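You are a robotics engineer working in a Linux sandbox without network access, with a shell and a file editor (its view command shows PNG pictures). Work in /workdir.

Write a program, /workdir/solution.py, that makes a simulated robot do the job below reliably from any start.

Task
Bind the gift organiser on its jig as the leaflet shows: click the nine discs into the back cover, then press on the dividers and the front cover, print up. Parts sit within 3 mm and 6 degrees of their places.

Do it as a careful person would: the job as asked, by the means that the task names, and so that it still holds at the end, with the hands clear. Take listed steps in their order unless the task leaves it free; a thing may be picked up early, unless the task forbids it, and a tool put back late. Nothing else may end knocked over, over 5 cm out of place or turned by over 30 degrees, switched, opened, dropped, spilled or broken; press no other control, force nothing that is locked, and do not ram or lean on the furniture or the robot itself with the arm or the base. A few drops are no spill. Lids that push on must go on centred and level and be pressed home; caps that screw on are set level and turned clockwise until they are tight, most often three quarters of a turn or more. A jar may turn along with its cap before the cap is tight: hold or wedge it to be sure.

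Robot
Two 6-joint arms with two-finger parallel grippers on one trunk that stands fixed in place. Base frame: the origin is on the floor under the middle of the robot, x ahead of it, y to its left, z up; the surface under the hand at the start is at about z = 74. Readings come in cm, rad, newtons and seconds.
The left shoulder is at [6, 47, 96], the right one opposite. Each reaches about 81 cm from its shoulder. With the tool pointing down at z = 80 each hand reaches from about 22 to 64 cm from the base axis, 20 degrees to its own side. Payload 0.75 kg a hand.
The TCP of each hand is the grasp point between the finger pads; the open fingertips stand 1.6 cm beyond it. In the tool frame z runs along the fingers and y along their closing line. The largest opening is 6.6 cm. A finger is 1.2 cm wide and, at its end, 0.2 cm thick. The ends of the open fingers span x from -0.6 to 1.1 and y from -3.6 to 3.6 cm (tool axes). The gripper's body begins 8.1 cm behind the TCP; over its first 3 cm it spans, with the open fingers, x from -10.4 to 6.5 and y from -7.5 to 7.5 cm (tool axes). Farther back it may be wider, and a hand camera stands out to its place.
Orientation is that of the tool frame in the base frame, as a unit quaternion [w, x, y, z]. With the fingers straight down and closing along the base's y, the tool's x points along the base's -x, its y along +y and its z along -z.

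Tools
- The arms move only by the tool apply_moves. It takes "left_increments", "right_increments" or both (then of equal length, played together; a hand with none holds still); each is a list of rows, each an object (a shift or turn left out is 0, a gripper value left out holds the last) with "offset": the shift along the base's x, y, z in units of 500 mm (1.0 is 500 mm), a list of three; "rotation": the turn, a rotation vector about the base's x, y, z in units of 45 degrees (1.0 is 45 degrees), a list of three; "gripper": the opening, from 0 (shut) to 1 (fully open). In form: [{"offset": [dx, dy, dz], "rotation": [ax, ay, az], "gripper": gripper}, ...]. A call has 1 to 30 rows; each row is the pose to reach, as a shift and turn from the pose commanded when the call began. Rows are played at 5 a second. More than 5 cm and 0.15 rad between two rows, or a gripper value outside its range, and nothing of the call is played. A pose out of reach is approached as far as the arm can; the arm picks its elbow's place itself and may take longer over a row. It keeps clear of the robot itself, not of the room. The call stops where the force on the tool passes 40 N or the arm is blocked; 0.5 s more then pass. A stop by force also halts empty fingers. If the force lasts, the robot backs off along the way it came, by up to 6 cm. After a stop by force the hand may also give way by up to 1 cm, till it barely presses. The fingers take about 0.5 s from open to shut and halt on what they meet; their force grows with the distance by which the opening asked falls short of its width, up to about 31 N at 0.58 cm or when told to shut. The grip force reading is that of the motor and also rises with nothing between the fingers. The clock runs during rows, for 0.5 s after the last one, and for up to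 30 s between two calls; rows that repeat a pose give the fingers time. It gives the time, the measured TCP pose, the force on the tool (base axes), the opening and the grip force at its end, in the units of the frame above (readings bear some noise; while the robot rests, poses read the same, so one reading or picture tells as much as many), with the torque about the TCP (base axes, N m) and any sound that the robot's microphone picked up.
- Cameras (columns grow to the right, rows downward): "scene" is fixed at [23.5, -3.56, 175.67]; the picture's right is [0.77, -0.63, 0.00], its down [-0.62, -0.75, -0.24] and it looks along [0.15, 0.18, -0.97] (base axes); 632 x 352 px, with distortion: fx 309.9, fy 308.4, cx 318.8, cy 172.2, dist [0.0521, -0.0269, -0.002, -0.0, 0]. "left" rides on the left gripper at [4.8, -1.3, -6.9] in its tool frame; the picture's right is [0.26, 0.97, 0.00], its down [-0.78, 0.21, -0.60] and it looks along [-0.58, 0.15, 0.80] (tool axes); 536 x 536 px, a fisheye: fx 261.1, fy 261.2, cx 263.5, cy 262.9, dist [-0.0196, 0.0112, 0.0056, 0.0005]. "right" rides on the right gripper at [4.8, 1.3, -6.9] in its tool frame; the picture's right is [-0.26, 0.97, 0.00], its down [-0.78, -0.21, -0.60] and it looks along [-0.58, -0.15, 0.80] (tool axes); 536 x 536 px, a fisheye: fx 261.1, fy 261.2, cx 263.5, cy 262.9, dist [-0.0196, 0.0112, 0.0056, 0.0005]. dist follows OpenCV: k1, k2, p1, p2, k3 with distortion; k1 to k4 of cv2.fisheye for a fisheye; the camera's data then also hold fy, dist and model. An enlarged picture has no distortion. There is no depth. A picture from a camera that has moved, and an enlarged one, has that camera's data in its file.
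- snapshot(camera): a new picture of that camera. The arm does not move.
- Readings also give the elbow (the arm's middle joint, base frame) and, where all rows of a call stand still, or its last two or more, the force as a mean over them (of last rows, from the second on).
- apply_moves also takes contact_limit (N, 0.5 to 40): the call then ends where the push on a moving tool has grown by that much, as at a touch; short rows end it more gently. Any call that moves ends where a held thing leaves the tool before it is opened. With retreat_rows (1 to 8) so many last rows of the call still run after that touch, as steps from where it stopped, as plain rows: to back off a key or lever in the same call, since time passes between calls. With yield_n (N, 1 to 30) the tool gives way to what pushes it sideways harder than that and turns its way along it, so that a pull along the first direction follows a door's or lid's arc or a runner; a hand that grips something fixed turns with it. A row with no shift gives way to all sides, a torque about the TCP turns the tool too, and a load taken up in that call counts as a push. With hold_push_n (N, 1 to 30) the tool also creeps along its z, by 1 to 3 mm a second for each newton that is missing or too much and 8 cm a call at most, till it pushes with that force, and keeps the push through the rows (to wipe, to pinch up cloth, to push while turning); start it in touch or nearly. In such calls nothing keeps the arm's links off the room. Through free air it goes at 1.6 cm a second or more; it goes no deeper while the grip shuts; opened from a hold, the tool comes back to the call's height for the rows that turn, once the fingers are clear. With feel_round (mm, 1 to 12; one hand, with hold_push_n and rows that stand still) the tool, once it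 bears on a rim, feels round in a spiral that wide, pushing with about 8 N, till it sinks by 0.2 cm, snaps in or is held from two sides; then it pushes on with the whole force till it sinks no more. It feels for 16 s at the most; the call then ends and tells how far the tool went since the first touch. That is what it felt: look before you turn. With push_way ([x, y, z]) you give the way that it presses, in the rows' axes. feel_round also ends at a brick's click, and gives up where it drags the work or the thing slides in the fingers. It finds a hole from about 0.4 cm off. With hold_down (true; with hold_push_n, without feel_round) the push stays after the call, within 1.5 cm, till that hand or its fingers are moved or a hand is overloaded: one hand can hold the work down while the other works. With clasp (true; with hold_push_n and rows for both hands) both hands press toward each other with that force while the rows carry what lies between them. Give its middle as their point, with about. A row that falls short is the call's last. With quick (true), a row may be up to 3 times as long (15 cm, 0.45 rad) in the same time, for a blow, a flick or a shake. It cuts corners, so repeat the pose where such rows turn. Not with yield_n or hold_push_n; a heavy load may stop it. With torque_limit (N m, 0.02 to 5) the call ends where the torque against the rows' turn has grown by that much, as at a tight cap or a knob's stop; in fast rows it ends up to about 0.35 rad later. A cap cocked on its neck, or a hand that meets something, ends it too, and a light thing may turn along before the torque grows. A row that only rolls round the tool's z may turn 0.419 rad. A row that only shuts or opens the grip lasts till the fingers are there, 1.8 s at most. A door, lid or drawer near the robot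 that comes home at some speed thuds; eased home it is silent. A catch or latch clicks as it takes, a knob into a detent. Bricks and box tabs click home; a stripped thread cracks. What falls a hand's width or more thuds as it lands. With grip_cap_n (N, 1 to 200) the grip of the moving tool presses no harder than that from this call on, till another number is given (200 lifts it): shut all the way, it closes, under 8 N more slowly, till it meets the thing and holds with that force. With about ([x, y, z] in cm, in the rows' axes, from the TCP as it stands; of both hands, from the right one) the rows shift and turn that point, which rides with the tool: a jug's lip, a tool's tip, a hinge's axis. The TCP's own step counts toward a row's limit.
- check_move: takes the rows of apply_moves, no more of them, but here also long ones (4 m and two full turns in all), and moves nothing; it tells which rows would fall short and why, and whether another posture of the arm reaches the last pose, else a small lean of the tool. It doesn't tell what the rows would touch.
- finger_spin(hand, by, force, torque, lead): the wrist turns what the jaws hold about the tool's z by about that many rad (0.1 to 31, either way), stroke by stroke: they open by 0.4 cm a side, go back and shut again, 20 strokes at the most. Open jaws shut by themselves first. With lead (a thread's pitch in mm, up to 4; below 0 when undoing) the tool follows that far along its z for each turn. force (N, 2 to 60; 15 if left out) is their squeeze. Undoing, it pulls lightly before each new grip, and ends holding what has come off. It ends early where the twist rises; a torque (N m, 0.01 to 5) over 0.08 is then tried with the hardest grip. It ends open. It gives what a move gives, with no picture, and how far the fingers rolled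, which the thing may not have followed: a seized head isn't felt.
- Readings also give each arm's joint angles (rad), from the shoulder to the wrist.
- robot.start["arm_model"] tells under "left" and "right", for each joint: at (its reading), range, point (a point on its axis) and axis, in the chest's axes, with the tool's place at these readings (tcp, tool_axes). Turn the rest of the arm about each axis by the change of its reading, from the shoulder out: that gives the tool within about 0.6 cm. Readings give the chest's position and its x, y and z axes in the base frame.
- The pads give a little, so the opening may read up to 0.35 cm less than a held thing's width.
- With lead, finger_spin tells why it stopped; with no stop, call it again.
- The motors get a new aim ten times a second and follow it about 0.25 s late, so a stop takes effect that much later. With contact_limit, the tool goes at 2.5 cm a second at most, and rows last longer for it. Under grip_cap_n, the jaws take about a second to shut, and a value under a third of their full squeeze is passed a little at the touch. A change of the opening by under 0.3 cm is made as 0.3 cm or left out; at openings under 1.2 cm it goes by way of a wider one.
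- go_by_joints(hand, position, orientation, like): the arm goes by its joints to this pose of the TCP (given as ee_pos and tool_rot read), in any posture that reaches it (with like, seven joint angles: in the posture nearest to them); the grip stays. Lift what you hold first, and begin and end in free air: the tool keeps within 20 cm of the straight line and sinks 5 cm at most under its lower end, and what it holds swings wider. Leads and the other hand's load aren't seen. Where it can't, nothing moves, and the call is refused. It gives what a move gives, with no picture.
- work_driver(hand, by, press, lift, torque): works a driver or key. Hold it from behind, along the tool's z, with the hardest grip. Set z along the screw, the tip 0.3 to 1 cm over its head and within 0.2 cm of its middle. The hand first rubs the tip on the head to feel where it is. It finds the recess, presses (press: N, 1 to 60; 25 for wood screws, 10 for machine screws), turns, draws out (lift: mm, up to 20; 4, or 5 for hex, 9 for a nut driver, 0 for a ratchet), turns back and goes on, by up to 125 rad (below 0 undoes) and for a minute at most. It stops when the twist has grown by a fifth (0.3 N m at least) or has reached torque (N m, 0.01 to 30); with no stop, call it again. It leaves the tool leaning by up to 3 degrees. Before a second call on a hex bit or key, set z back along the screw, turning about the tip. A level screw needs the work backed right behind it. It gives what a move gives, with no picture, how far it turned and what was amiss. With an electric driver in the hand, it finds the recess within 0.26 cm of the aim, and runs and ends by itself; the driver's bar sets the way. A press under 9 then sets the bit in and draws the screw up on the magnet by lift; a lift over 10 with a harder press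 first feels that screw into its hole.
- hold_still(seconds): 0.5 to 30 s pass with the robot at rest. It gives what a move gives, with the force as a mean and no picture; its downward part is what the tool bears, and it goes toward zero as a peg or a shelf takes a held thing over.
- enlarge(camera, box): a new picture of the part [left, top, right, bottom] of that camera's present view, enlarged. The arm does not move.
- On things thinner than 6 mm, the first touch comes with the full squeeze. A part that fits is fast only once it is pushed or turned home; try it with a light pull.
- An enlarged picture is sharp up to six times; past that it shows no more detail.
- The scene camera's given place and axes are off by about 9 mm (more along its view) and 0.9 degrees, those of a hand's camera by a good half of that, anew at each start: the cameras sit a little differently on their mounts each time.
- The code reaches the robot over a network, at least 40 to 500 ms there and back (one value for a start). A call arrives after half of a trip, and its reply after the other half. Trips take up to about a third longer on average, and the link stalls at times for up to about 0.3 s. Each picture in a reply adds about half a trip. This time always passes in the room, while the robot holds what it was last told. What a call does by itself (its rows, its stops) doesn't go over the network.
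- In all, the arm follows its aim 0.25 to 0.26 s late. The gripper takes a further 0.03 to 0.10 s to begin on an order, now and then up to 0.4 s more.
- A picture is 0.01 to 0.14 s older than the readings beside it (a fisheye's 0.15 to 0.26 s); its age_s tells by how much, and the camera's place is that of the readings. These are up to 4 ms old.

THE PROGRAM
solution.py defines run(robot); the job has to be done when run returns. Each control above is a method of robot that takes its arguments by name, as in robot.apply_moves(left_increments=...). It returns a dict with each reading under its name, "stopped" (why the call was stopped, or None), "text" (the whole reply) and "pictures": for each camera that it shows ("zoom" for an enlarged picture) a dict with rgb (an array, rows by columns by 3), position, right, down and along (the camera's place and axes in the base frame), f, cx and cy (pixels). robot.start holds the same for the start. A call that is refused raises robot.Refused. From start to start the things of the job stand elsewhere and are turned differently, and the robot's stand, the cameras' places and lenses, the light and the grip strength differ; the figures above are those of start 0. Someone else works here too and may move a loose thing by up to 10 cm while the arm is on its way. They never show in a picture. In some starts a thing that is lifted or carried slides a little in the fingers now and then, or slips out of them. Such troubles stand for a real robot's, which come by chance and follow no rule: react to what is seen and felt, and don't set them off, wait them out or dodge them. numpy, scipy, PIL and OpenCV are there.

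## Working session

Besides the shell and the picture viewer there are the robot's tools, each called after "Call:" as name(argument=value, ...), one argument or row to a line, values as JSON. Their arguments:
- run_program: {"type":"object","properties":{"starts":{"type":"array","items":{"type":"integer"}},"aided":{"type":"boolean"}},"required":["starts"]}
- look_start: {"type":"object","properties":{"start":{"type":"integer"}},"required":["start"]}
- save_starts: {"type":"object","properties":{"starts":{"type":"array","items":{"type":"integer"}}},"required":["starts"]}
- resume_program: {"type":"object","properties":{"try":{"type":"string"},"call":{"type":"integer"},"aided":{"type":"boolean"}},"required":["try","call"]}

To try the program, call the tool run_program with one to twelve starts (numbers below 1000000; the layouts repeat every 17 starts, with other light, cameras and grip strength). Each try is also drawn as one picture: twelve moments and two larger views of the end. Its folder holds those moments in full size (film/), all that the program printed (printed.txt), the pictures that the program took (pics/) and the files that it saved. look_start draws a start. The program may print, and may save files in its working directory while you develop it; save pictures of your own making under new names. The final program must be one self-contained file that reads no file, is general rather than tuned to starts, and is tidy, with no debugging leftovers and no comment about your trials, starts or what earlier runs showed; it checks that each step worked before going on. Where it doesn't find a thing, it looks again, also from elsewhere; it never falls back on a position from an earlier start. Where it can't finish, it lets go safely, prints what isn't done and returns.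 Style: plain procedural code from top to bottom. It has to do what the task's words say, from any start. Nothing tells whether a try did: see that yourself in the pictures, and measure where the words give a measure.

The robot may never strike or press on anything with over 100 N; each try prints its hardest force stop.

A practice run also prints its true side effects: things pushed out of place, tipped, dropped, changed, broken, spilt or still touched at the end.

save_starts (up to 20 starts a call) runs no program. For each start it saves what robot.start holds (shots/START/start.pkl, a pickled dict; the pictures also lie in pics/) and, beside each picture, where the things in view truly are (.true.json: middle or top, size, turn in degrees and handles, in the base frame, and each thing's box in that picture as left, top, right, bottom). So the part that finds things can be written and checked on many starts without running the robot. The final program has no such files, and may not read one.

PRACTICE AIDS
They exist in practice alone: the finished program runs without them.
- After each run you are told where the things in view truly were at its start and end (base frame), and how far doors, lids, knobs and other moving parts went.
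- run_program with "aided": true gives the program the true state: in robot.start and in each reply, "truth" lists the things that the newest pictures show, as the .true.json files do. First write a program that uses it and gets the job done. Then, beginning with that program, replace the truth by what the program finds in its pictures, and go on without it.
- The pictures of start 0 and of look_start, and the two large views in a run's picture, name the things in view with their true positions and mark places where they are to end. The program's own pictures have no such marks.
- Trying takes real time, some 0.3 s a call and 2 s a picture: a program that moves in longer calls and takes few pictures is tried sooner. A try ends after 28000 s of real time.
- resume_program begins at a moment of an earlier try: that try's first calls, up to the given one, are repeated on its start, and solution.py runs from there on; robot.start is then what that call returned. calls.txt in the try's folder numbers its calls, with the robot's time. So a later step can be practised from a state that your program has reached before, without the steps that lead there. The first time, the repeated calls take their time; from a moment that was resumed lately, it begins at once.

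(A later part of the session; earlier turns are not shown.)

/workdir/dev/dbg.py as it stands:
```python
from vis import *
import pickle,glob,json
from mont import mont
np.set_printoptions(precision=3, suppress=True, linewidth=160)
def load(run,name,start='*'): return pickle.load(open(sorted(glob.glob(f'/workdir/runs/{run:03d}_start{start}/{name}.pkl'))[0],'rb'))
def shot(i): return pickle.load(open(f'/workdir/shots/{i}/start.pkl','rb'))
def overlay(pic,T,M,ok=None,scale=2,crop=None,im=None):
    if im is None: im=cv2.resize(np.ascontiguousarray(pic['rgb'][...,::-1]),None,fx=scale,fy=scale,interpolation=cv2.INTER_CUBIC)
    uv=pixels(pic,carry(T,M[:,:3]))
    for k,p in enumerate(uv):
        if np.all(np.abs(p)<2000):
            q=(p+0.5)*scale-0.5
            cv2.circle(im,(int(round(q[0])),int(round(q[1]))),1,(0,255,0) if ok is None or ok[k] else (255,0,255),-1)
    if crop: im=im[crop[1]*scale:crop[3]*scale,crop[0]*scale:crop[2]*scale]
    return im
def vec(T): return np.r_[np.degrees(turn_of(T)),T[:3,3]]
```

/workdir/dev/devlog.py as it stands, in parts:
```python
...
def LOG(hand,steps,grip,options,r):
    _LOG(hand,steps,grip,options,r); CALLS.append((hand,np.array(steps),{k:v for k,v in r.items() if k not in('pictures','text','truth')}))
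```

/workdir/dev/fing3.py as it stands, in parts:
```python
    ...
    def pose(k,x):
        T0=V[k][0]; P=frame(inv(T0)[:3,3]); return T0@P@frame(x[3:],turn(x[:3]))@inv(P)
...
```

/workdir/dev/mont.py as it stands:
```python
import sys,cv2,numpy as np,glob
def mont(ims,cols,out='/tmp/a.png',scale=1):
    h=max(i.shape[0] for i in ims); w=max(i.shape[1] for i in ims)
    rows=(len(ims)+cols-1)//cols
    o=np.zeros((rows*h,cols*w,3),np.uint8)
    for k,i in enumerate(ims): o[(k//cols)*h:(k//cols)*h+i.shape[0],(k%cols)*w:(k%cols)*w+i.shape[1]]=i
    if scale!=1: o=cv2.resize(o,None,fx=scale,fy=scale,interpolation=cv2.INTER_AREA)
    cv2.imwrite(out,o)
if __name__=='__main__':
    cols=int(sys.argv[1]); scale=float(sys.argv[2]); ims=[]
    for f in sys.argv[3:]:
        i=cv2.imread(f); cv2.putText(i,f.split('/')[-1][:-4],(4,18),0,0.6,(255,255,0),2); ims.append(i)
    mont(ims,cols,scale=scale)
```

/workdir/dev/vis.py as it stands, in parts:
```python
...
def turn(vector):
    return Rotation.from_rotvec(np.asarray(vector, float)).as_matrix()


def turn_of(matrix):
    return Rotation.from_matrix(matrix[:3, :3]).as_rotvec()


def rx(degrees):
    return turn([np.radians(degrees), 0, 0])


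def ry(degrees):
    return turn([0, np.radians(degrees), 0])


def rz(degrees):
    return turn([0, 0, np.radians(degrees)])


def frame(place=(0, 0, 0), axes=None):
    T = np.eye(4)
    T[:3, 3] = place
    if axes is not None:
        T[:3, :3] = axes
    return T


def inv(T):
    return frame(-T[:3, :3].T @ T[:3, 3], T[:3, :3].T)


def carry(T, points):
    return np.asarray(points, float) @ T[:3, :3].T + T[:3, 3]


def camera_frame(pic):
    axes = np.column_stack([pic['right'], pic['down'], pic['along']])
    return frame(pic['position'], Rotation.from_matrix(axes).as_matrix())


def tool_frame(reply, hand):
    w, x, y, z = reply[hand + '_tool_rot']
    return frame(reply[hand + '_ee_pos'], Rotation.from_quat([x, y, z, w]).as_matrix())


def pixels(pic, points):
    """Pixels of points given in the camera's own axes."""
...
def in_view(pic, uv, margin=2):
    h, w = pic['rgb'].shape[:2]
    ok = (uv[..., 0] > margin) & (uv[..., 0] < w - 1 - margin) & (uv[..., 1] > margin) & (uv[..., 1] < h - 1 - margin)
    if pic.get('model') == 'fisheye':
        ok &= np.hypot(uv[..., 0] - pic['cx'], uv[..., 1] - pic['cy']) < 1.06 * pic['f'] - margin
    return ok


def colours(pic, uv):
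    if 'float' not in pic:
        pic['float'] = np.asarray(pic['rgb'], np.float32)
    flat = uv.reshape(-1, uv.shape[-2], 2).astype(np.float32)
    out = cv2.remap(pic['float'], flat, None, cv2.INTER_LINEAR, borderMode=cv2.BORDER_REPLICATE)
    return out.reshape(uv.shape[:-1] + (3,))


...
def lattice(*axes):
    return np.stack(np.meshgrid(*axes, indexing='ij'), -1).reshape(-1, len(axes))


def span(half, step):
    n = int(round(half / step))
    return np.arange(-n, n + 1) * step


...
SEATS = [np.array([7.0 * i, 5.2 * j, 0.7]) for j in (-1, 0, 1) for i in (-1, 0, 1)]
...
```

```bash
cd /workdir/dev; cat > t.py <<'E'
from dbg import *
ims=[]
def ortho(pic,z,x0,x1,y0,y1,st=0.2):
    X,Y=np.meshgrid(np.arange(x1,x0,-st),np.arange(y1,y0,-st),indexing='ij')
    uv=pixels(pic,carry(inv(camera_frame(pic)),np.stack([X,Y,0*X+z],-1)))
    return colours(pic,uv).astype(np.uint8)[...,::-1].copy()
for n in (3,14,7,13,9,10):
    im=ortho(shot(n)['pictures']['scene'],74,10,95,-60,70)
    for x in range(20,95,10): cv2.line(im,(0,int((95-x)*5)),(im.shape[1],int((95-x)*5)),(255,255,0),1); cv2.putText(im,str(x),(0,int((95-x)*5)),0,.4,(255,255,0),1)
    ims.append(im)
mont(ims,2)
E
python3 t.py; cat ../runs/008_start8/printed.txt | head -30; tail -5 ../runs/008_start8/calls.txt
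```

```text
117 155.6 s apply_moves
118 156.8 s apply_moves
119 158.5 s apply_moves
120 158.8 s snapshot
121 159.3 s enlarge
```

View /tmp/a.png

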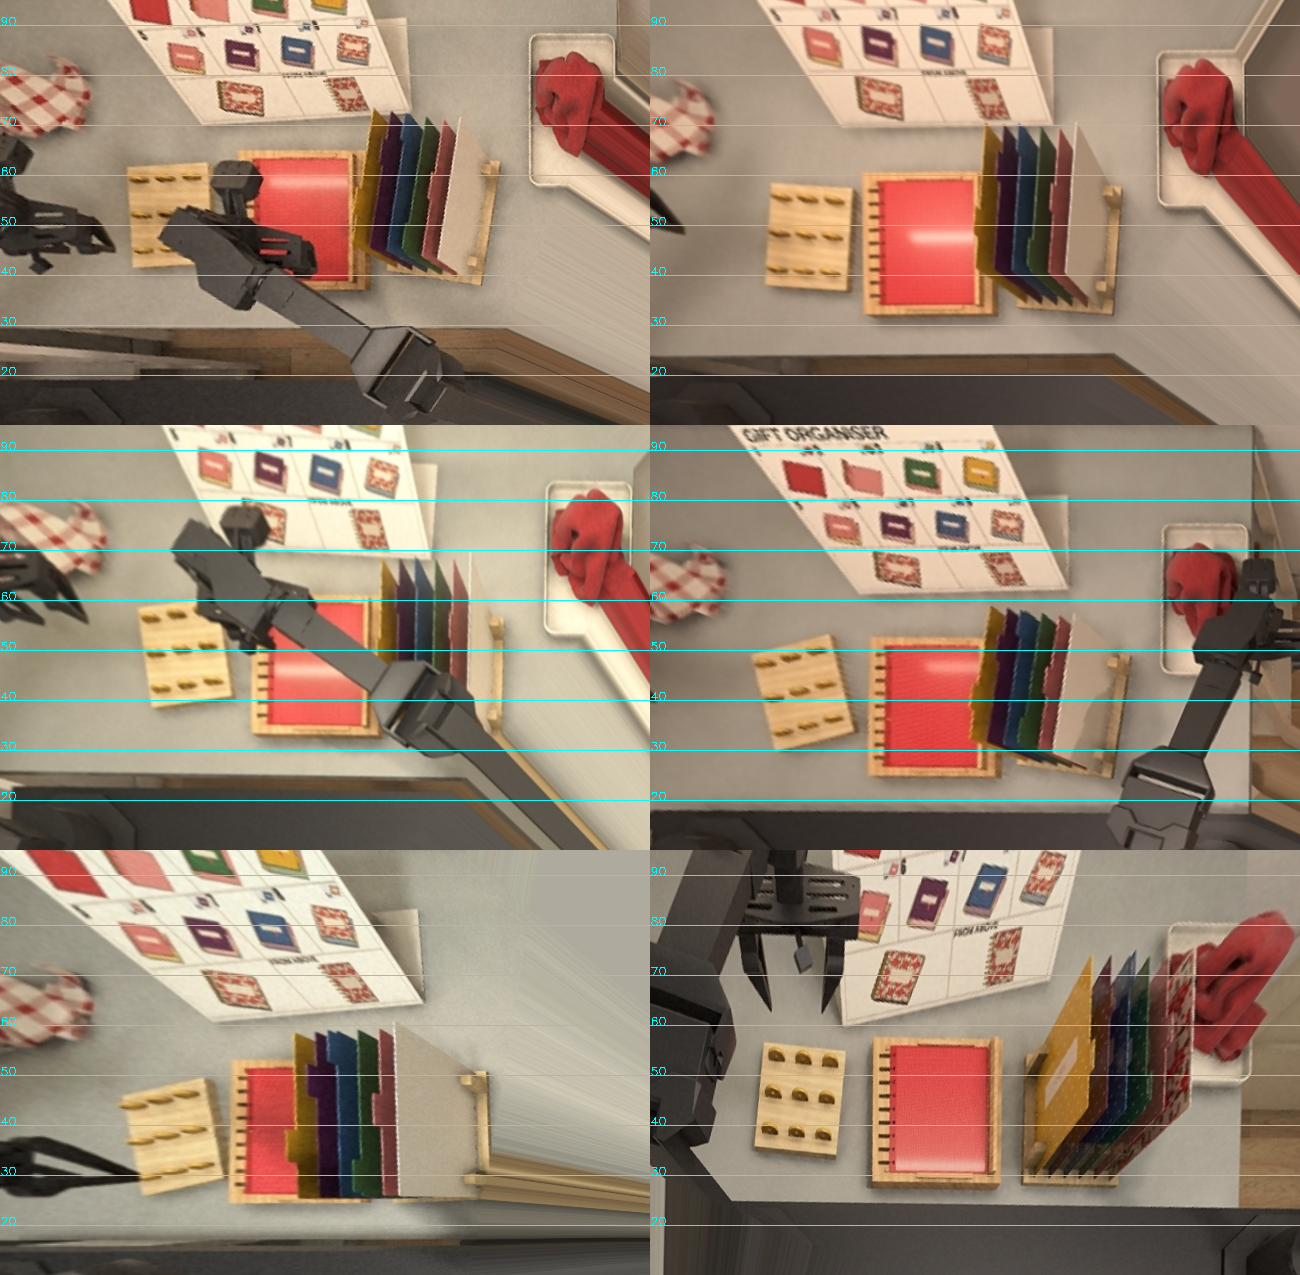

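```bash
cd /workdir/dev
cat > build.py <<'E'
import sys,re
args=sys.argv[1:]
final=args==['final']
files=['head.py','vis.py','mot.py']+([] if final else ['devlog.py'])+['discs.py','sheets.py']+(['main.py'] if final or not args else args)
s=''.join(open(f).read() for f in files)
if final: s=''.join(l for l in s.splitlines(True) if not l.rstrip().endswith('#D'))
open('../solution.py','w').write(s)
compile(s,'solution.py','exec')
print(len(s.splitlines()),'lines')
E
touch head.py sheets.py
cat > mot.py <<'E'


# ---------------------------------------------------------------- moving the arms

HANDS = ('left', 'right')
DOWN = np.diag([-1.0, 1.0, -1.0])
JOINTS = [0, 1, 3, 4, 5, 6]
SLACK = np.array([0.002, 0.016, 0.007, 0.002, 0.003, 0.003])
state = {}


def tool(hand):
    """The tool's pose as the arm reads it."""
    return tool_frame(state['reply'], hand)


def joints(hand):
    return np.array(state['reply'][hand + '_joint angles'])[JOINTS]


def push(hand):
    """The upward force on the tool."""
    return state['reply'][hand + '_contact_force'][2]


def opening(hand):
    return state['reply'][hand + '_width']


def jacobian(hand):
    arm = state['robot'].start['arm_model'][hand]
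    T, points, axes = np.eye(4), [], []
    for j, angle in zip(JOINTS, joints(hand)):
        point, axis = np.array(arm['point'][j]), np.array(arm['axis'][j])
        points.append(carry(T, point))
        axes.append(T[:3, :3] @ axis)
        T = T @ frame(point, turn(axis * (angle - arm['at'][j]))) @ frame(-point)
    return np.vstack([np.cross(axes, carry(T, arm['tcp']) - np.array(points)).T, np.array(axes).T])


def gap(T, goal):
    """The shift and turn that lead from T to goal."""
    return np.r_[goal[:3, 3] - T[:3, 3], turn_of(goal[:3, :3] @ T[:3, :3].T)]


def play(hand, steps, grip=None, **options):
    """Play rows of shift (cm) and turn (rad), and keep count of how far each joint trails its command."""
    rows = [{'offset': (s[:3] / 50).tolist(), 'rotation': (s[3:] / (np.pi / 4)).tolist()} for s in np.array(steps, float)]
    if grip is not None:
        rows[0]['gripper'] = float(np.clip(grip / 6.6, 0, 1))
    before, J = joints(hand), jacobian(hand)
    reply = state['robot'].apply_moves(**{hand + '_increments': rows}, **options)
    state['reply'] = reply
    state['snaps'] += 'snap' in reply['text']
    moved = joints(hand) - before
    asked = np.linalg.solve((J + jacobian(hand)) / 2, steps[-1])
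    trail = np.clip(state['trail'][hand] + asked - moved, -SLACK, SLACK)
    state['trail'][hand] = np.where(np.abs(moved) > 0.006, np.sign(moved) * SLACK, trail)
    if reply['stopped']:
        state['trail'][hand] = np.zeros(6)
    LOG(hand, steps, grip, options, reply)  #D
    return reply


def shift(hand, step, pace=3.5, rest=0, **options):
    """One straight move by a shift and turn, eased at both ends; pace is the mean length of a row."""
    step = np.r_[step, np.zeros(6 - len(step))]
    n = int(max(1, np.ceil(np.linalg.norm(step[:3]) / pace), np.ceil(np.linalg.norm(step[3:]) / 0.11)))
    if n + rest > 30:
        shift(hand, step / 2, pace, 0, **options)
        return shift(hand, step / 2, pace, rest, **options)
    t = np.arange(1, n + 1) / n
    t -= 0.25 * np.sin(2 * np.pi * t) / (2 * np.pi)
    return play(hand, np.outer(np.r_[t, np.ones(rest)], step), **options)


def turn_joints(hand, turns, **options):
    """Turn the joints by so much, with the extra that each needs to come loose from its friction."""
    extra = np.where(turns != 0, np.sign(turns) * SLACK - state['trail'][hand], 0)
    return shift(hand, jacobian(hand) @ (turns + extra), **options)


def go(hand, goal, rest=1, **options):
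    """Move straight to a pose."""
    step = gap(tool(hand), goal)
    J = jacobian(hand)
    turns = np.linalg.solve(J, step)
    needed = np.abs(turns) * np.maximum(np.linalg.norm(J[:3], axis=0), 10) > 0.08
    extra = np.where(needed, np.sign(turns) * SLACK - state['trail'][hand], -turns)
    return shift(hand, step + J @ extra, rest=rest, **options)


def trim(hand, goal, within, tries=6):
    """Bring the fingertips sideways to a pose with the wrist, whose joints move most finely.

    within: the distances allowed along the tool's x and y."""
    for n in range(tries + 1):
        across = tool(hand)[:3, :2]
        miss = gap(tool(hand), goal)[:3] @ across
        if (np.abs(miss) < within).all() or n == tries:
            return (np.abs(miss) < within).all()
        if np.linalg.norm(miss) > 0.45:
            go(hand, goal, rest=2)
        else:
            turns = np.zeros(6)
            turns[3:5] = 0.8 * np.linalg.solve(across.T @ jacobian(hand)[:3, 3:5], miss)
            turn_joints(hand, np.where(np.abs(turns) > 0.0008, turns, 0), rest=2)


def set_grip(hand, width, **options):
    return play(hand, np.zeros((2, 6)), grip=width, **options)


# ---------------------------------------------------------------- looking

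def look(hand):
    """A picture from a hand's camera, and the transform from the world to that camera's true axes."""
    pic = state['robot'].snapshot(camera=hand)['pictures'][hand]
    read = camera_frame(pic) @ state['nominal'][hand]
    return pic, state['mount'][hand] @ inv(frame(read[:3, 3], state['skew'][hand] @ read[:3, :3]))


def as_read(hand, T):
    """What the arm has to read for the tool to be truly at T."""
    return frame(T[:3, 3], state['skew'][hand].T @ T[:3, :3])


def truly(hand):
    T = tool(hand)
    return frame(T[:3, 3], state['skew'][hand] @ T[:3, :3])


def above(T, height):
    return frame([0, 0, height]) @ T


def begin(robot):
    state.update(robot=robot, reply=robot.start, snaps=0, trail={h: np.zeros(6) for h in HANDS},
                 skew={h: np.eye(3) for h in HANDS}, nominal={}, mount={})
E
cat > devlog.py <<'E'

import pickle
np.set_printoptions(precision=2, suppress=True, linewidth=170)
LOGF=open('log.txt','w'); NCALL=[0]
def P(*a): print(*a,file=LOGF,flush=True)
def LOG(hand,steps,grip,options,r):
    extra=[l for l in r['text'].split('\n') if not l.startswith(('clock','left','right','chest','truth'))]
    P('  ',r['clock'],hand[0],np.array(steps[-1])[:3],len(steps),'' if grip is None else 'g%.1f'%grip,options or '','p',np.array(r[hand+'_ee_pos']),'F',r[hand+'_contact_force'],'w',r[hand+'_width'],r[hand+'_gripper_force'],' | '.join(extra)[:300])
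def vec(T): return np.r_[np.degrees(turn_of(T)),T[:3,3]]
SAVED={}
def save(name,obj):
    n=SAVED[name]=SAVED.get(name,-1)+1
    strip=lambda o: {k:v for k,v in o.items() if k!='float'} if isinstance(o,dict) else o
    pickle.dump(tuple(map(strip,obj)) if isinstance(obj,tuple) else obj,open('%s%d.pkl'%(name,n),'wb'))
def save_state(name='state'): save(name,{k:v for k,v in state.items() if k not in('robot','reply')})
def truth(pat,r=None):
    r=r or state['robot'].snapshot(camera='scene')
    return [t for t in r.get('truth',[]) if any(p in t['name'] for p in pat.split('|'))]
def ptruth(pat,r=None):
    for t in truth(pat,r): P('   T',t['name'],t.get('centre'),t.get('yaw'),t.get('tilt'),t.get('foot_top_z'))
def zoom_at(cam,pic,C,p,half):
    u,v=pixels(pic,carry(C,p)); return state['robot'].enlarge(camera=cam,box=[int(u-half),int(v-half),int(u+half),int(v+half)])
E
cat > e4.py <<'E'
def run(robot):
    begin(robot); h='left'
    R=rz(-90)@DOWN
    go('right',frame([32,-38,110],DOWN))
    robot.snapshot(camera='right')
    for p in ([42,14,102],[42,32,102]):
        go(h,frame(p,R),rest=2)
        r=robot.snapshot(camera=h); save('wide',(r['pictures'][h],tool(h),r.get('truth')))
    r=robot.snapshot(camera='scene'); save('scene',(r['pictures']['scene'],r.get('truth')))
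    go(h,frame([42,16,104],rx(-25)@R),rest=2)
    r=robot.snapshot(camera=h); save('wide',(r['pictures'][h],tool(h),r.get('truth')))
    go('right',frame([36,-16,108],ry(-30)@DOWN),rest=2)
    r=robot.snapshot(camera='right'); save('right',(r['pictures']['right'],tool('right'),r.get('truth')))
    go('right',frame([36,-16,108],DOWN),rest=2)
    r=robot.snapshot(camera='right'); save('right',(r['pictures']['right'],tool('right'),r.get('truth')))
E
touch discs.py; python3 build.py e4.py
```

```text
462 lines
```

Call:
run_program(
  starts=[3,13,8],
  aided=true,
)

```text
start 3: the program ran to its end; ended at 22 s after 13 calls; force stops 0; side effects: none; picture: runs/010_start3/film.png
truly, at the start (base frame, cm): gold binding disc middle [43.4, 39.5, 76.3], turned -87.0 degrees; gold binding disc middle [43.7, 34.3, 76.3], turned -87.0 degrees; gold binding disc middle [44.0, 29.1, 76.3], turned -87.0 degrees; gold binding disc middle [50.3, 39.9, 76.3], turned -87.0 degrees; gold binding disc middle [50.6, 34.7, 76.3], turned -87.0 degrees; gold binding disc middle [50.9, 29.5, 76.3], turned -87.0 degrees; gold binding disc middle [57.3, 40.3, 76.3], turned -87.0 degrees; gold binding disc middle [57.6, 35.1, 76.3], turned -87.0 degrees; gold binding disc middle [57.9, 29.9, 76.3], turned -87.0 degrees; green budget divider middle [50.4, -20.8, 84.7], turned 81.0 degrees; yellow gifts divider middle [51.8, -11.9, 84.7], turned 81.0 degrees; pink cards divider middle [50.0, -23.8, 84.7], turned 81.0 degrees; purple party divider middle [51.4, -14.9, 84.7], turned 81.0 degrees; blue menu divider middle [50.9, -17.8, 84.7], turned 81.0 degrees; floral front cover middle [49.5, -26.8, 84.7], turned -99.0 degrees; disc holder middle [50.6, 34.7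, 74.8], turned -87.0 degrees
truly, at the end (base frame, cm): gold binding disc middle [43.4, 39.5, 76.3], turned -87.0 degrees; gold binding disc middle [43.7, 34.3, 76.3], turned -87.0 degrees; gold binding disc middle [44.0, 29.1, 76.3], turned -87.0 degrees; gold binding disc middle [50.3, 39.9, 76.3], turned -87.0 degrees; gold binding disc middle [50.6, 34.7, 76.3], turned -87.0 degrees; gold binding disc middle [50.9, 29.5, 76.3], turned -87.0 degrees; gold binding disc middle [57.3, 40.3, 76.3], turned -87.0 degrees; gold binding disc middle [57.6, 35.1, 76.3], turned -87.0 degrees; gold binding disc middle [57.9, 29.9, 76.3], turned -87.0 degrees; green budget divider middle [50.4, -20.8, 84.7], turned 81.0 degrees; yellow gifts divider middle [51.8, -11.9, 84.7], turned 81.0 degrees; pink cards divider middle [50.0, -23.8, 84.7], turned 81.0 degrees; purple party divider middle [51.4, -14.9, 84.7], turned 81.0 degrees; blue menu divider middle [50.9, -17.8, 84.7], turned 81.0 degrees; floral front cover middle [49.5, -26.8, 84.7], turned -99.0 degrees; red check back cover middle [49.4, 7.8, 76.7], turned -90.0 degrees

start 13: the program ran to its end; ended at 18 s after 13 calls; force stops 0; side effects: none; picture: runs/010_start13/film.png
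truly, at the start (base frame, cm): gold binding disc middle [34.1, 42.8, 76.3], turned -75.0 degrees; gold binding disc middle [35.5, 37.8, 76.3], turned -75.0 degrees; gold binding disc middle [36.9, 32.7, 76.3], turned -75.0 degrees; gold binding disc middle [40.9, 44.6, 76.3], turned -75.0 degrees; gold binding disc middle [42.3, 39.6, 76.3], turned -75.0 degrees; gold binding disc middle [43.6, 34.6, 76.3], turned -75.0 degrees; gold binding disc middle [47.7, 46.4, 76.3], turned -75.0 degrees; gold binding disc middle [49.0, 41.4, 76.3], turned -75.0 degrees; gold binding disc middle [50.4, 36.4, 76.3], turned -75.0 degrees; green budget divider middle [39.3, -15.5, 84.7], turned 82.0 degrees; yellow gifts divider middle [40.5, -6.6, 84.7], turned 82.0 degrees; pink cards divider middle [38.9, -18.5, 84.7], turned 82.0 degrees; purple party divider middle [40.1, -9.5, 84.7], turned 82.0 degrees; blue menu divider middle [39.7, -12.5, 84.7], turned 82.0 degrees; floral front cover middle [38.4, -21.5, 84.7], turned -98.0 degrees; disc holder middle [42.3, 39.6, 74.8], turned -75.0 degrees
truly, at the end (base frame, cm): gold binding disc middle [34.1, 42.8, 76.3], turned -75.0 degrees; gold binding disc middle [35.5, 37.8, 76.3], turned -75.0 degrees; gold binding disc middle [36.9, 32.7, 76.3], turned -75.0 degrees; gold binding disc middle [40.9, 44.6, 76.3], turned -75.0 degrees; gold binding disc middle [42.3, 39.6, 76.3], turned -75.0 degrees; gold binding disc middle [43.6, 34.6, 76.3], turned -75.0 degrees; gold binding disc middle [47.7, 46.4, 76.3], turned -75.0 degrees; gold binding disc middle [49.0, 41.4, 76.3], turned -75.0 degrees; gold binding disc middle [50.4, 36.4, 76.3], turned -75.0 degrees; green budget divider middle [39.3, -15.5, 84.7],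 turned 82.0 degrees; yellow gifts divider middle [40.5, -6.6, 84.7], turned 82.0 degrees; pink cards divider middle [38.9, -18.5, 84.7], turned 82.0 degrees; purple party divider middle [40.1, -9.5, 84.7], turned 82.0 degrees; blue menu divider middle [39.7, -12.5, 84.7], turned 82.0 degrees; floral front cover middle [38.4, -21.5, 84.7], turned -98.0 degrees; red check back cover middle [39.4, 12.8, 76.7], turned -90.0 degrees

start 8: the program ran to its end; ended at 21 s after 13 calls; force stops 0; side effects: none; picture: runs/010_start8/film.png
truly, at the start (base frame, cm): gold binding disc middle [31.9, 38.4, 76.3], turned -85.0 degrees; gold binding disc middle [32.3, 33.2, 76.3], turned -85.0 degrees; gold binding disc middle [32.7, 28.0, 76.3], turned -85.0 degrees; gold binding disc middle [38.8, 39.0, 76.3], turned -85.0 degrees; gold binding disc middle [39.3, 33.8, 76.3], turned -85.0 degrees; gold binding disc middle [39.7, 28.6, 76.3], turned -85.0 degrees; gold binding disc middle [45.8, 39.5, 76.3], turned -85.0 degrees; gold binding disc middle [46.2, 34.4, 76.3], turned -85.0 degrees; gold binding disc middle [46.7, 29.2, 76.3], turned -85.0 degrees; green budget divider middle [39.4, -19.9, 84.7], turned 90.0 degrees; yellow gifts divider middle [39.4, -10.9, 84.7], turned 90.0 degrees; pink cards divider middle [39.4, -22.9, 84.7], turned 90.0 degrees; purple party divider middle [39.4, -13.9, 84.7], turned 90.0 degrees; blue menu divider middle [39.4, -16.9, 84.7], turned 90.0 degrees; floral front cover middle [39.4, -26.0, 84.7], turned -90.0 degrees; red check back cover middle [39.4, 7.8, 76.7], turned -90.0 degrees
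truly, at the end (base frame, cm): gold binding disc middle [31.9, 38.4, 76.3], turned -85.0 degrees; gold binding disc middle [32.3, 33.2, 76.3], turned -85.0 degrees; gold binding disc middle [32.7, 28.0, 76.3], turned -85.0 degrees; gold binding disc middle [38.8, 39.0, 76.3], turned -85.0 degrees; gold binding disc middle [39.3, 33.8, 76.3], turned -85.0 degrees; gold binding disc middle [39.7, 28.6, 76.3], turned -85.0 degrees; gold binding disc middle [45.8, 39.5, 76.3], turned -85.0 degrees; gold binding disc middle [46.2, 34.4, 76.3], turned -85.0 degrees; gold binding disc middle [46.7, 29.2, 76.3], turned -85.0 degrees; green budget divider middle [39.4, -19.9, 84.7], turned 90.0 degrees; yellow gifts divider middle [39.4, -10.9, 84.7], turned 90.0 degrees; pink cards divider middle [39.4, -22.9, 84.7], turned 90.0 degrees; purple party divider middle [39.4, -13.9, 84.7], turned 90.0 degrees; blue menu divider middle [39.4, -16.9, 84.7], turned 90.0 degrees; floral front cover middle [39.4, -26.0, 84.7], turned -90.0 degrees; red check back cover middle [39.4, 7.8, 76.7], turned -90.0 degrees
```

```bash
cd /workdir/dev; cat > t.py <<'E'
from dbg import *
ims=[]
for st in (3,13):
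    for n in ('wide0','wide1','wide2','right0'):
        ims.append(np.ascontiguousarray(load(10,n,st)[0]['rgb'][...,::-1]))
mont(ims,4,scale=.9)
E
python3 t.py; cat ../runs/010_start3/log.txt
```

```text
   3.0 r [ -2.88 -32.31   7.67] 11   p [ 32.37 -38.15 111.23] F [9.7, 4.2, 4.8] w 6.59 0.1 
   8.0 l [  4.74 -11.84  -1.3 ] 17   p [ 42.18  14.07 101.64] F [-13.2, 13.6, -6.7] w 6.59 0.0 
   11.2 l [-0.23 18.34  1.51] 8   p [ 42.3   32.09 102.38] F [13.8, -7.2, 4.2] w 6.59 0.0 
   14.8 l [  0.09 -16.51   0.78] 7   p [ 41.95  16.08 104.04] F [-10.7, 7.2, -3.2] w 6.59 0.0 
   18.2 r [ 3.75 22.28 -3.1 ] 9   p [ 35.72 -16.3  107.99] F [-5.1, -9.6, -4.4] w 6.59 0.0 
   21.2 r [ 0.3   0.11 -0.05] 7   p [ 35.96 -15.93 108.05] F [-11.0, -11.2, -8.7] w 6.59 0.2 
```

View /tmp/a.png

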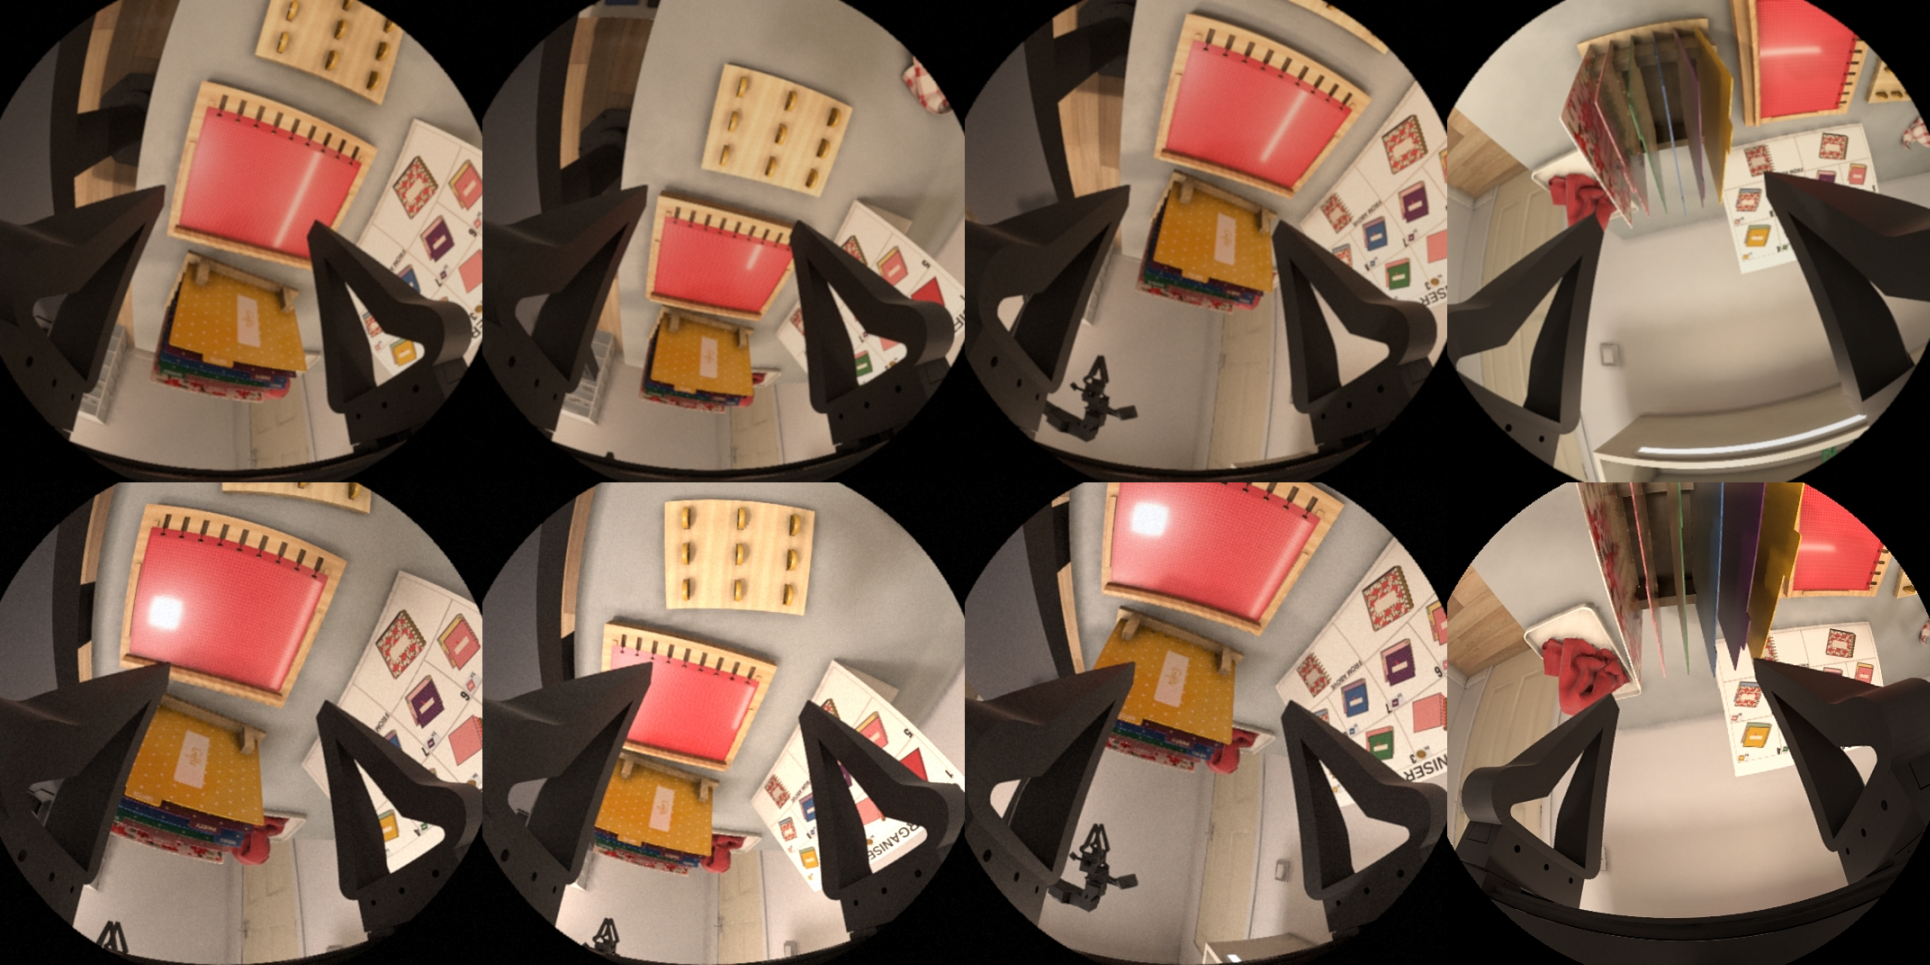

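```bash
cd /workdir/dev; cat >> vis.py <<'E'


# ---------------------------------------------------------------- searching the table

CELL = 0.4


def table_map(pic, C, xs, ys, z):
    """The table from above, as how warm and how red each cell is."""
    cells = lattice(xs, ys, [z]).reshape(len(xs), len(ys), 3)
    uv = pixels(pic, carry(C, cells))
    r, g, b = np.moveaxis(colours(pic, uv), -1, 0)
    tint = np.dstack([r - b, r - g]) / (r + g + b + 30)[..., None]
    seen = in_view(pic, uv) & (r + g + b > 170)
    tint[~seen] = np.percentile(tint[seen], 30, axis=0) if seen.any() else 0
    return np.minimum(tint, 0.35).astype(np.float32)


def search_table(pic, C, pattern, half, z):
    """The pose on the table at which a pattern of boxes (x, y, half sizes, tint) matches best, and how well."""
    xs, ys = np.arange(10, 85, CELL), np.arange(-25, 72, CELL)
    tint = table_map(pic, C, xs, ys, z)
    offsets = span(half, CELL)
    best = (-1, None)
    for yaw in span(40, 4):
        local = lattice(offsets, offsets) @ rz(yaw)[:2, :2]
        template = np.zeros((len(local), 2), np.float32)
        mask = np.zeros((len(local), 2), np.float32)
        for box in pattern:
            inside = (np.abs(local - box[:2]) < box[2:4]).all(1)
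            template[inside], mask[inside] = box[4:], 1
        shape = (len(offsets), len(offsets), 2)
        match = cv2.matchTemplate(tint, template.reshape(shape), cv2.TM_CCOEFF_NORMED, mask=mask.reshape(shape))
        match = np.where(np.isfinite(match) & (match <= 1), match, 0)
        i, j = np.unravel_index(match.argmax(), match.shape)
        if match[i, j] > best[0]:
            best = (match[i, j], frame([xs[i] - offsets[0], ys[j] - offsets[0], z], rz(yaw)))
    return best[1], best[0]


JIG_PATTERN = [(0, -9.7, 16, 14.5, 0.04, 0.02), (0, -9.7, 13.7, 12.5, 0.2, 0.09), (0, -9.95, 12.1, 9.5, 0.33, 0.33)]
HOLDER_PATTERN = [(0, 0, 12.5, 10.5, 0.04, 0.02), (0, 0, 10, 8, 0.18, 0.07)]
E
cat > t.py <<'E'
from dbg import *
import time
for st in (3,13,8):
    for n in ('wide0','wide1'):
        pic,T,tr=load(10,n,st); C=inv(camera_frame(pic)); t=time.time()
        a,s=search_table(pic,C,JIG_PATTERN,27,76.6); b,s2=search_table(pic,C,HOLDER_PATTERN,15,75.6)
        print(st,n,vec(a)[2:5],round(s,2),vec(b)[2:5],round(s2,2),round(time.time()-t,1))
pic,T,seats,ok=load(8,'hold2')
X,Y=np.meshgrid(np.arange(-11,11,.025),np.arange(9,-9,-.025))
im=colours(pic,pixels(pic,carry(T,np.stack([X,Y,0*X],-1)))).astype(np.uint8)[...,::-1].copy()
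for s in SEATS:
    a=((s[0]-.45+11)/.025,(9-s[1]-1.65)/.025); b=((s[0]+.45+11)/.025,(9-s[1]+1.65)/.025)
    cv2.rectangle(im,tuple(map(int,a)),tuple(map(int,b)),(0,255,0),1)
cv2.rectangle(im,(40,40),(840,680),(0,255,0),1)
mont([im],1)
E
python3 t.py
```

```text
3 wide0 [-4.  49.6 15. ] 0.81 [ 0.  50.8 29.8] 0.62 0.6
3 wide1 [-4. 50. 13.] 0.86 [ 0.  50.8 33. ] 0.73 0.6
13 wide0 [-4.  40.4 23. ] 0.76 [ 0.  44.   7.8] 0.52 0.6
13 wide1 [ 4.  40.  22.2] 0.7 [12.  43.2 40.2] 0.74 0.6
8 wide0 [-4.  39.6 19. ] 0.68 [ 0.  42.4  3.8] 0.54 0.6
8 wide1 [ 4.  37.6 18.2] 0.72 [ 0.  38.8 35. ] 0.75 0.6
```

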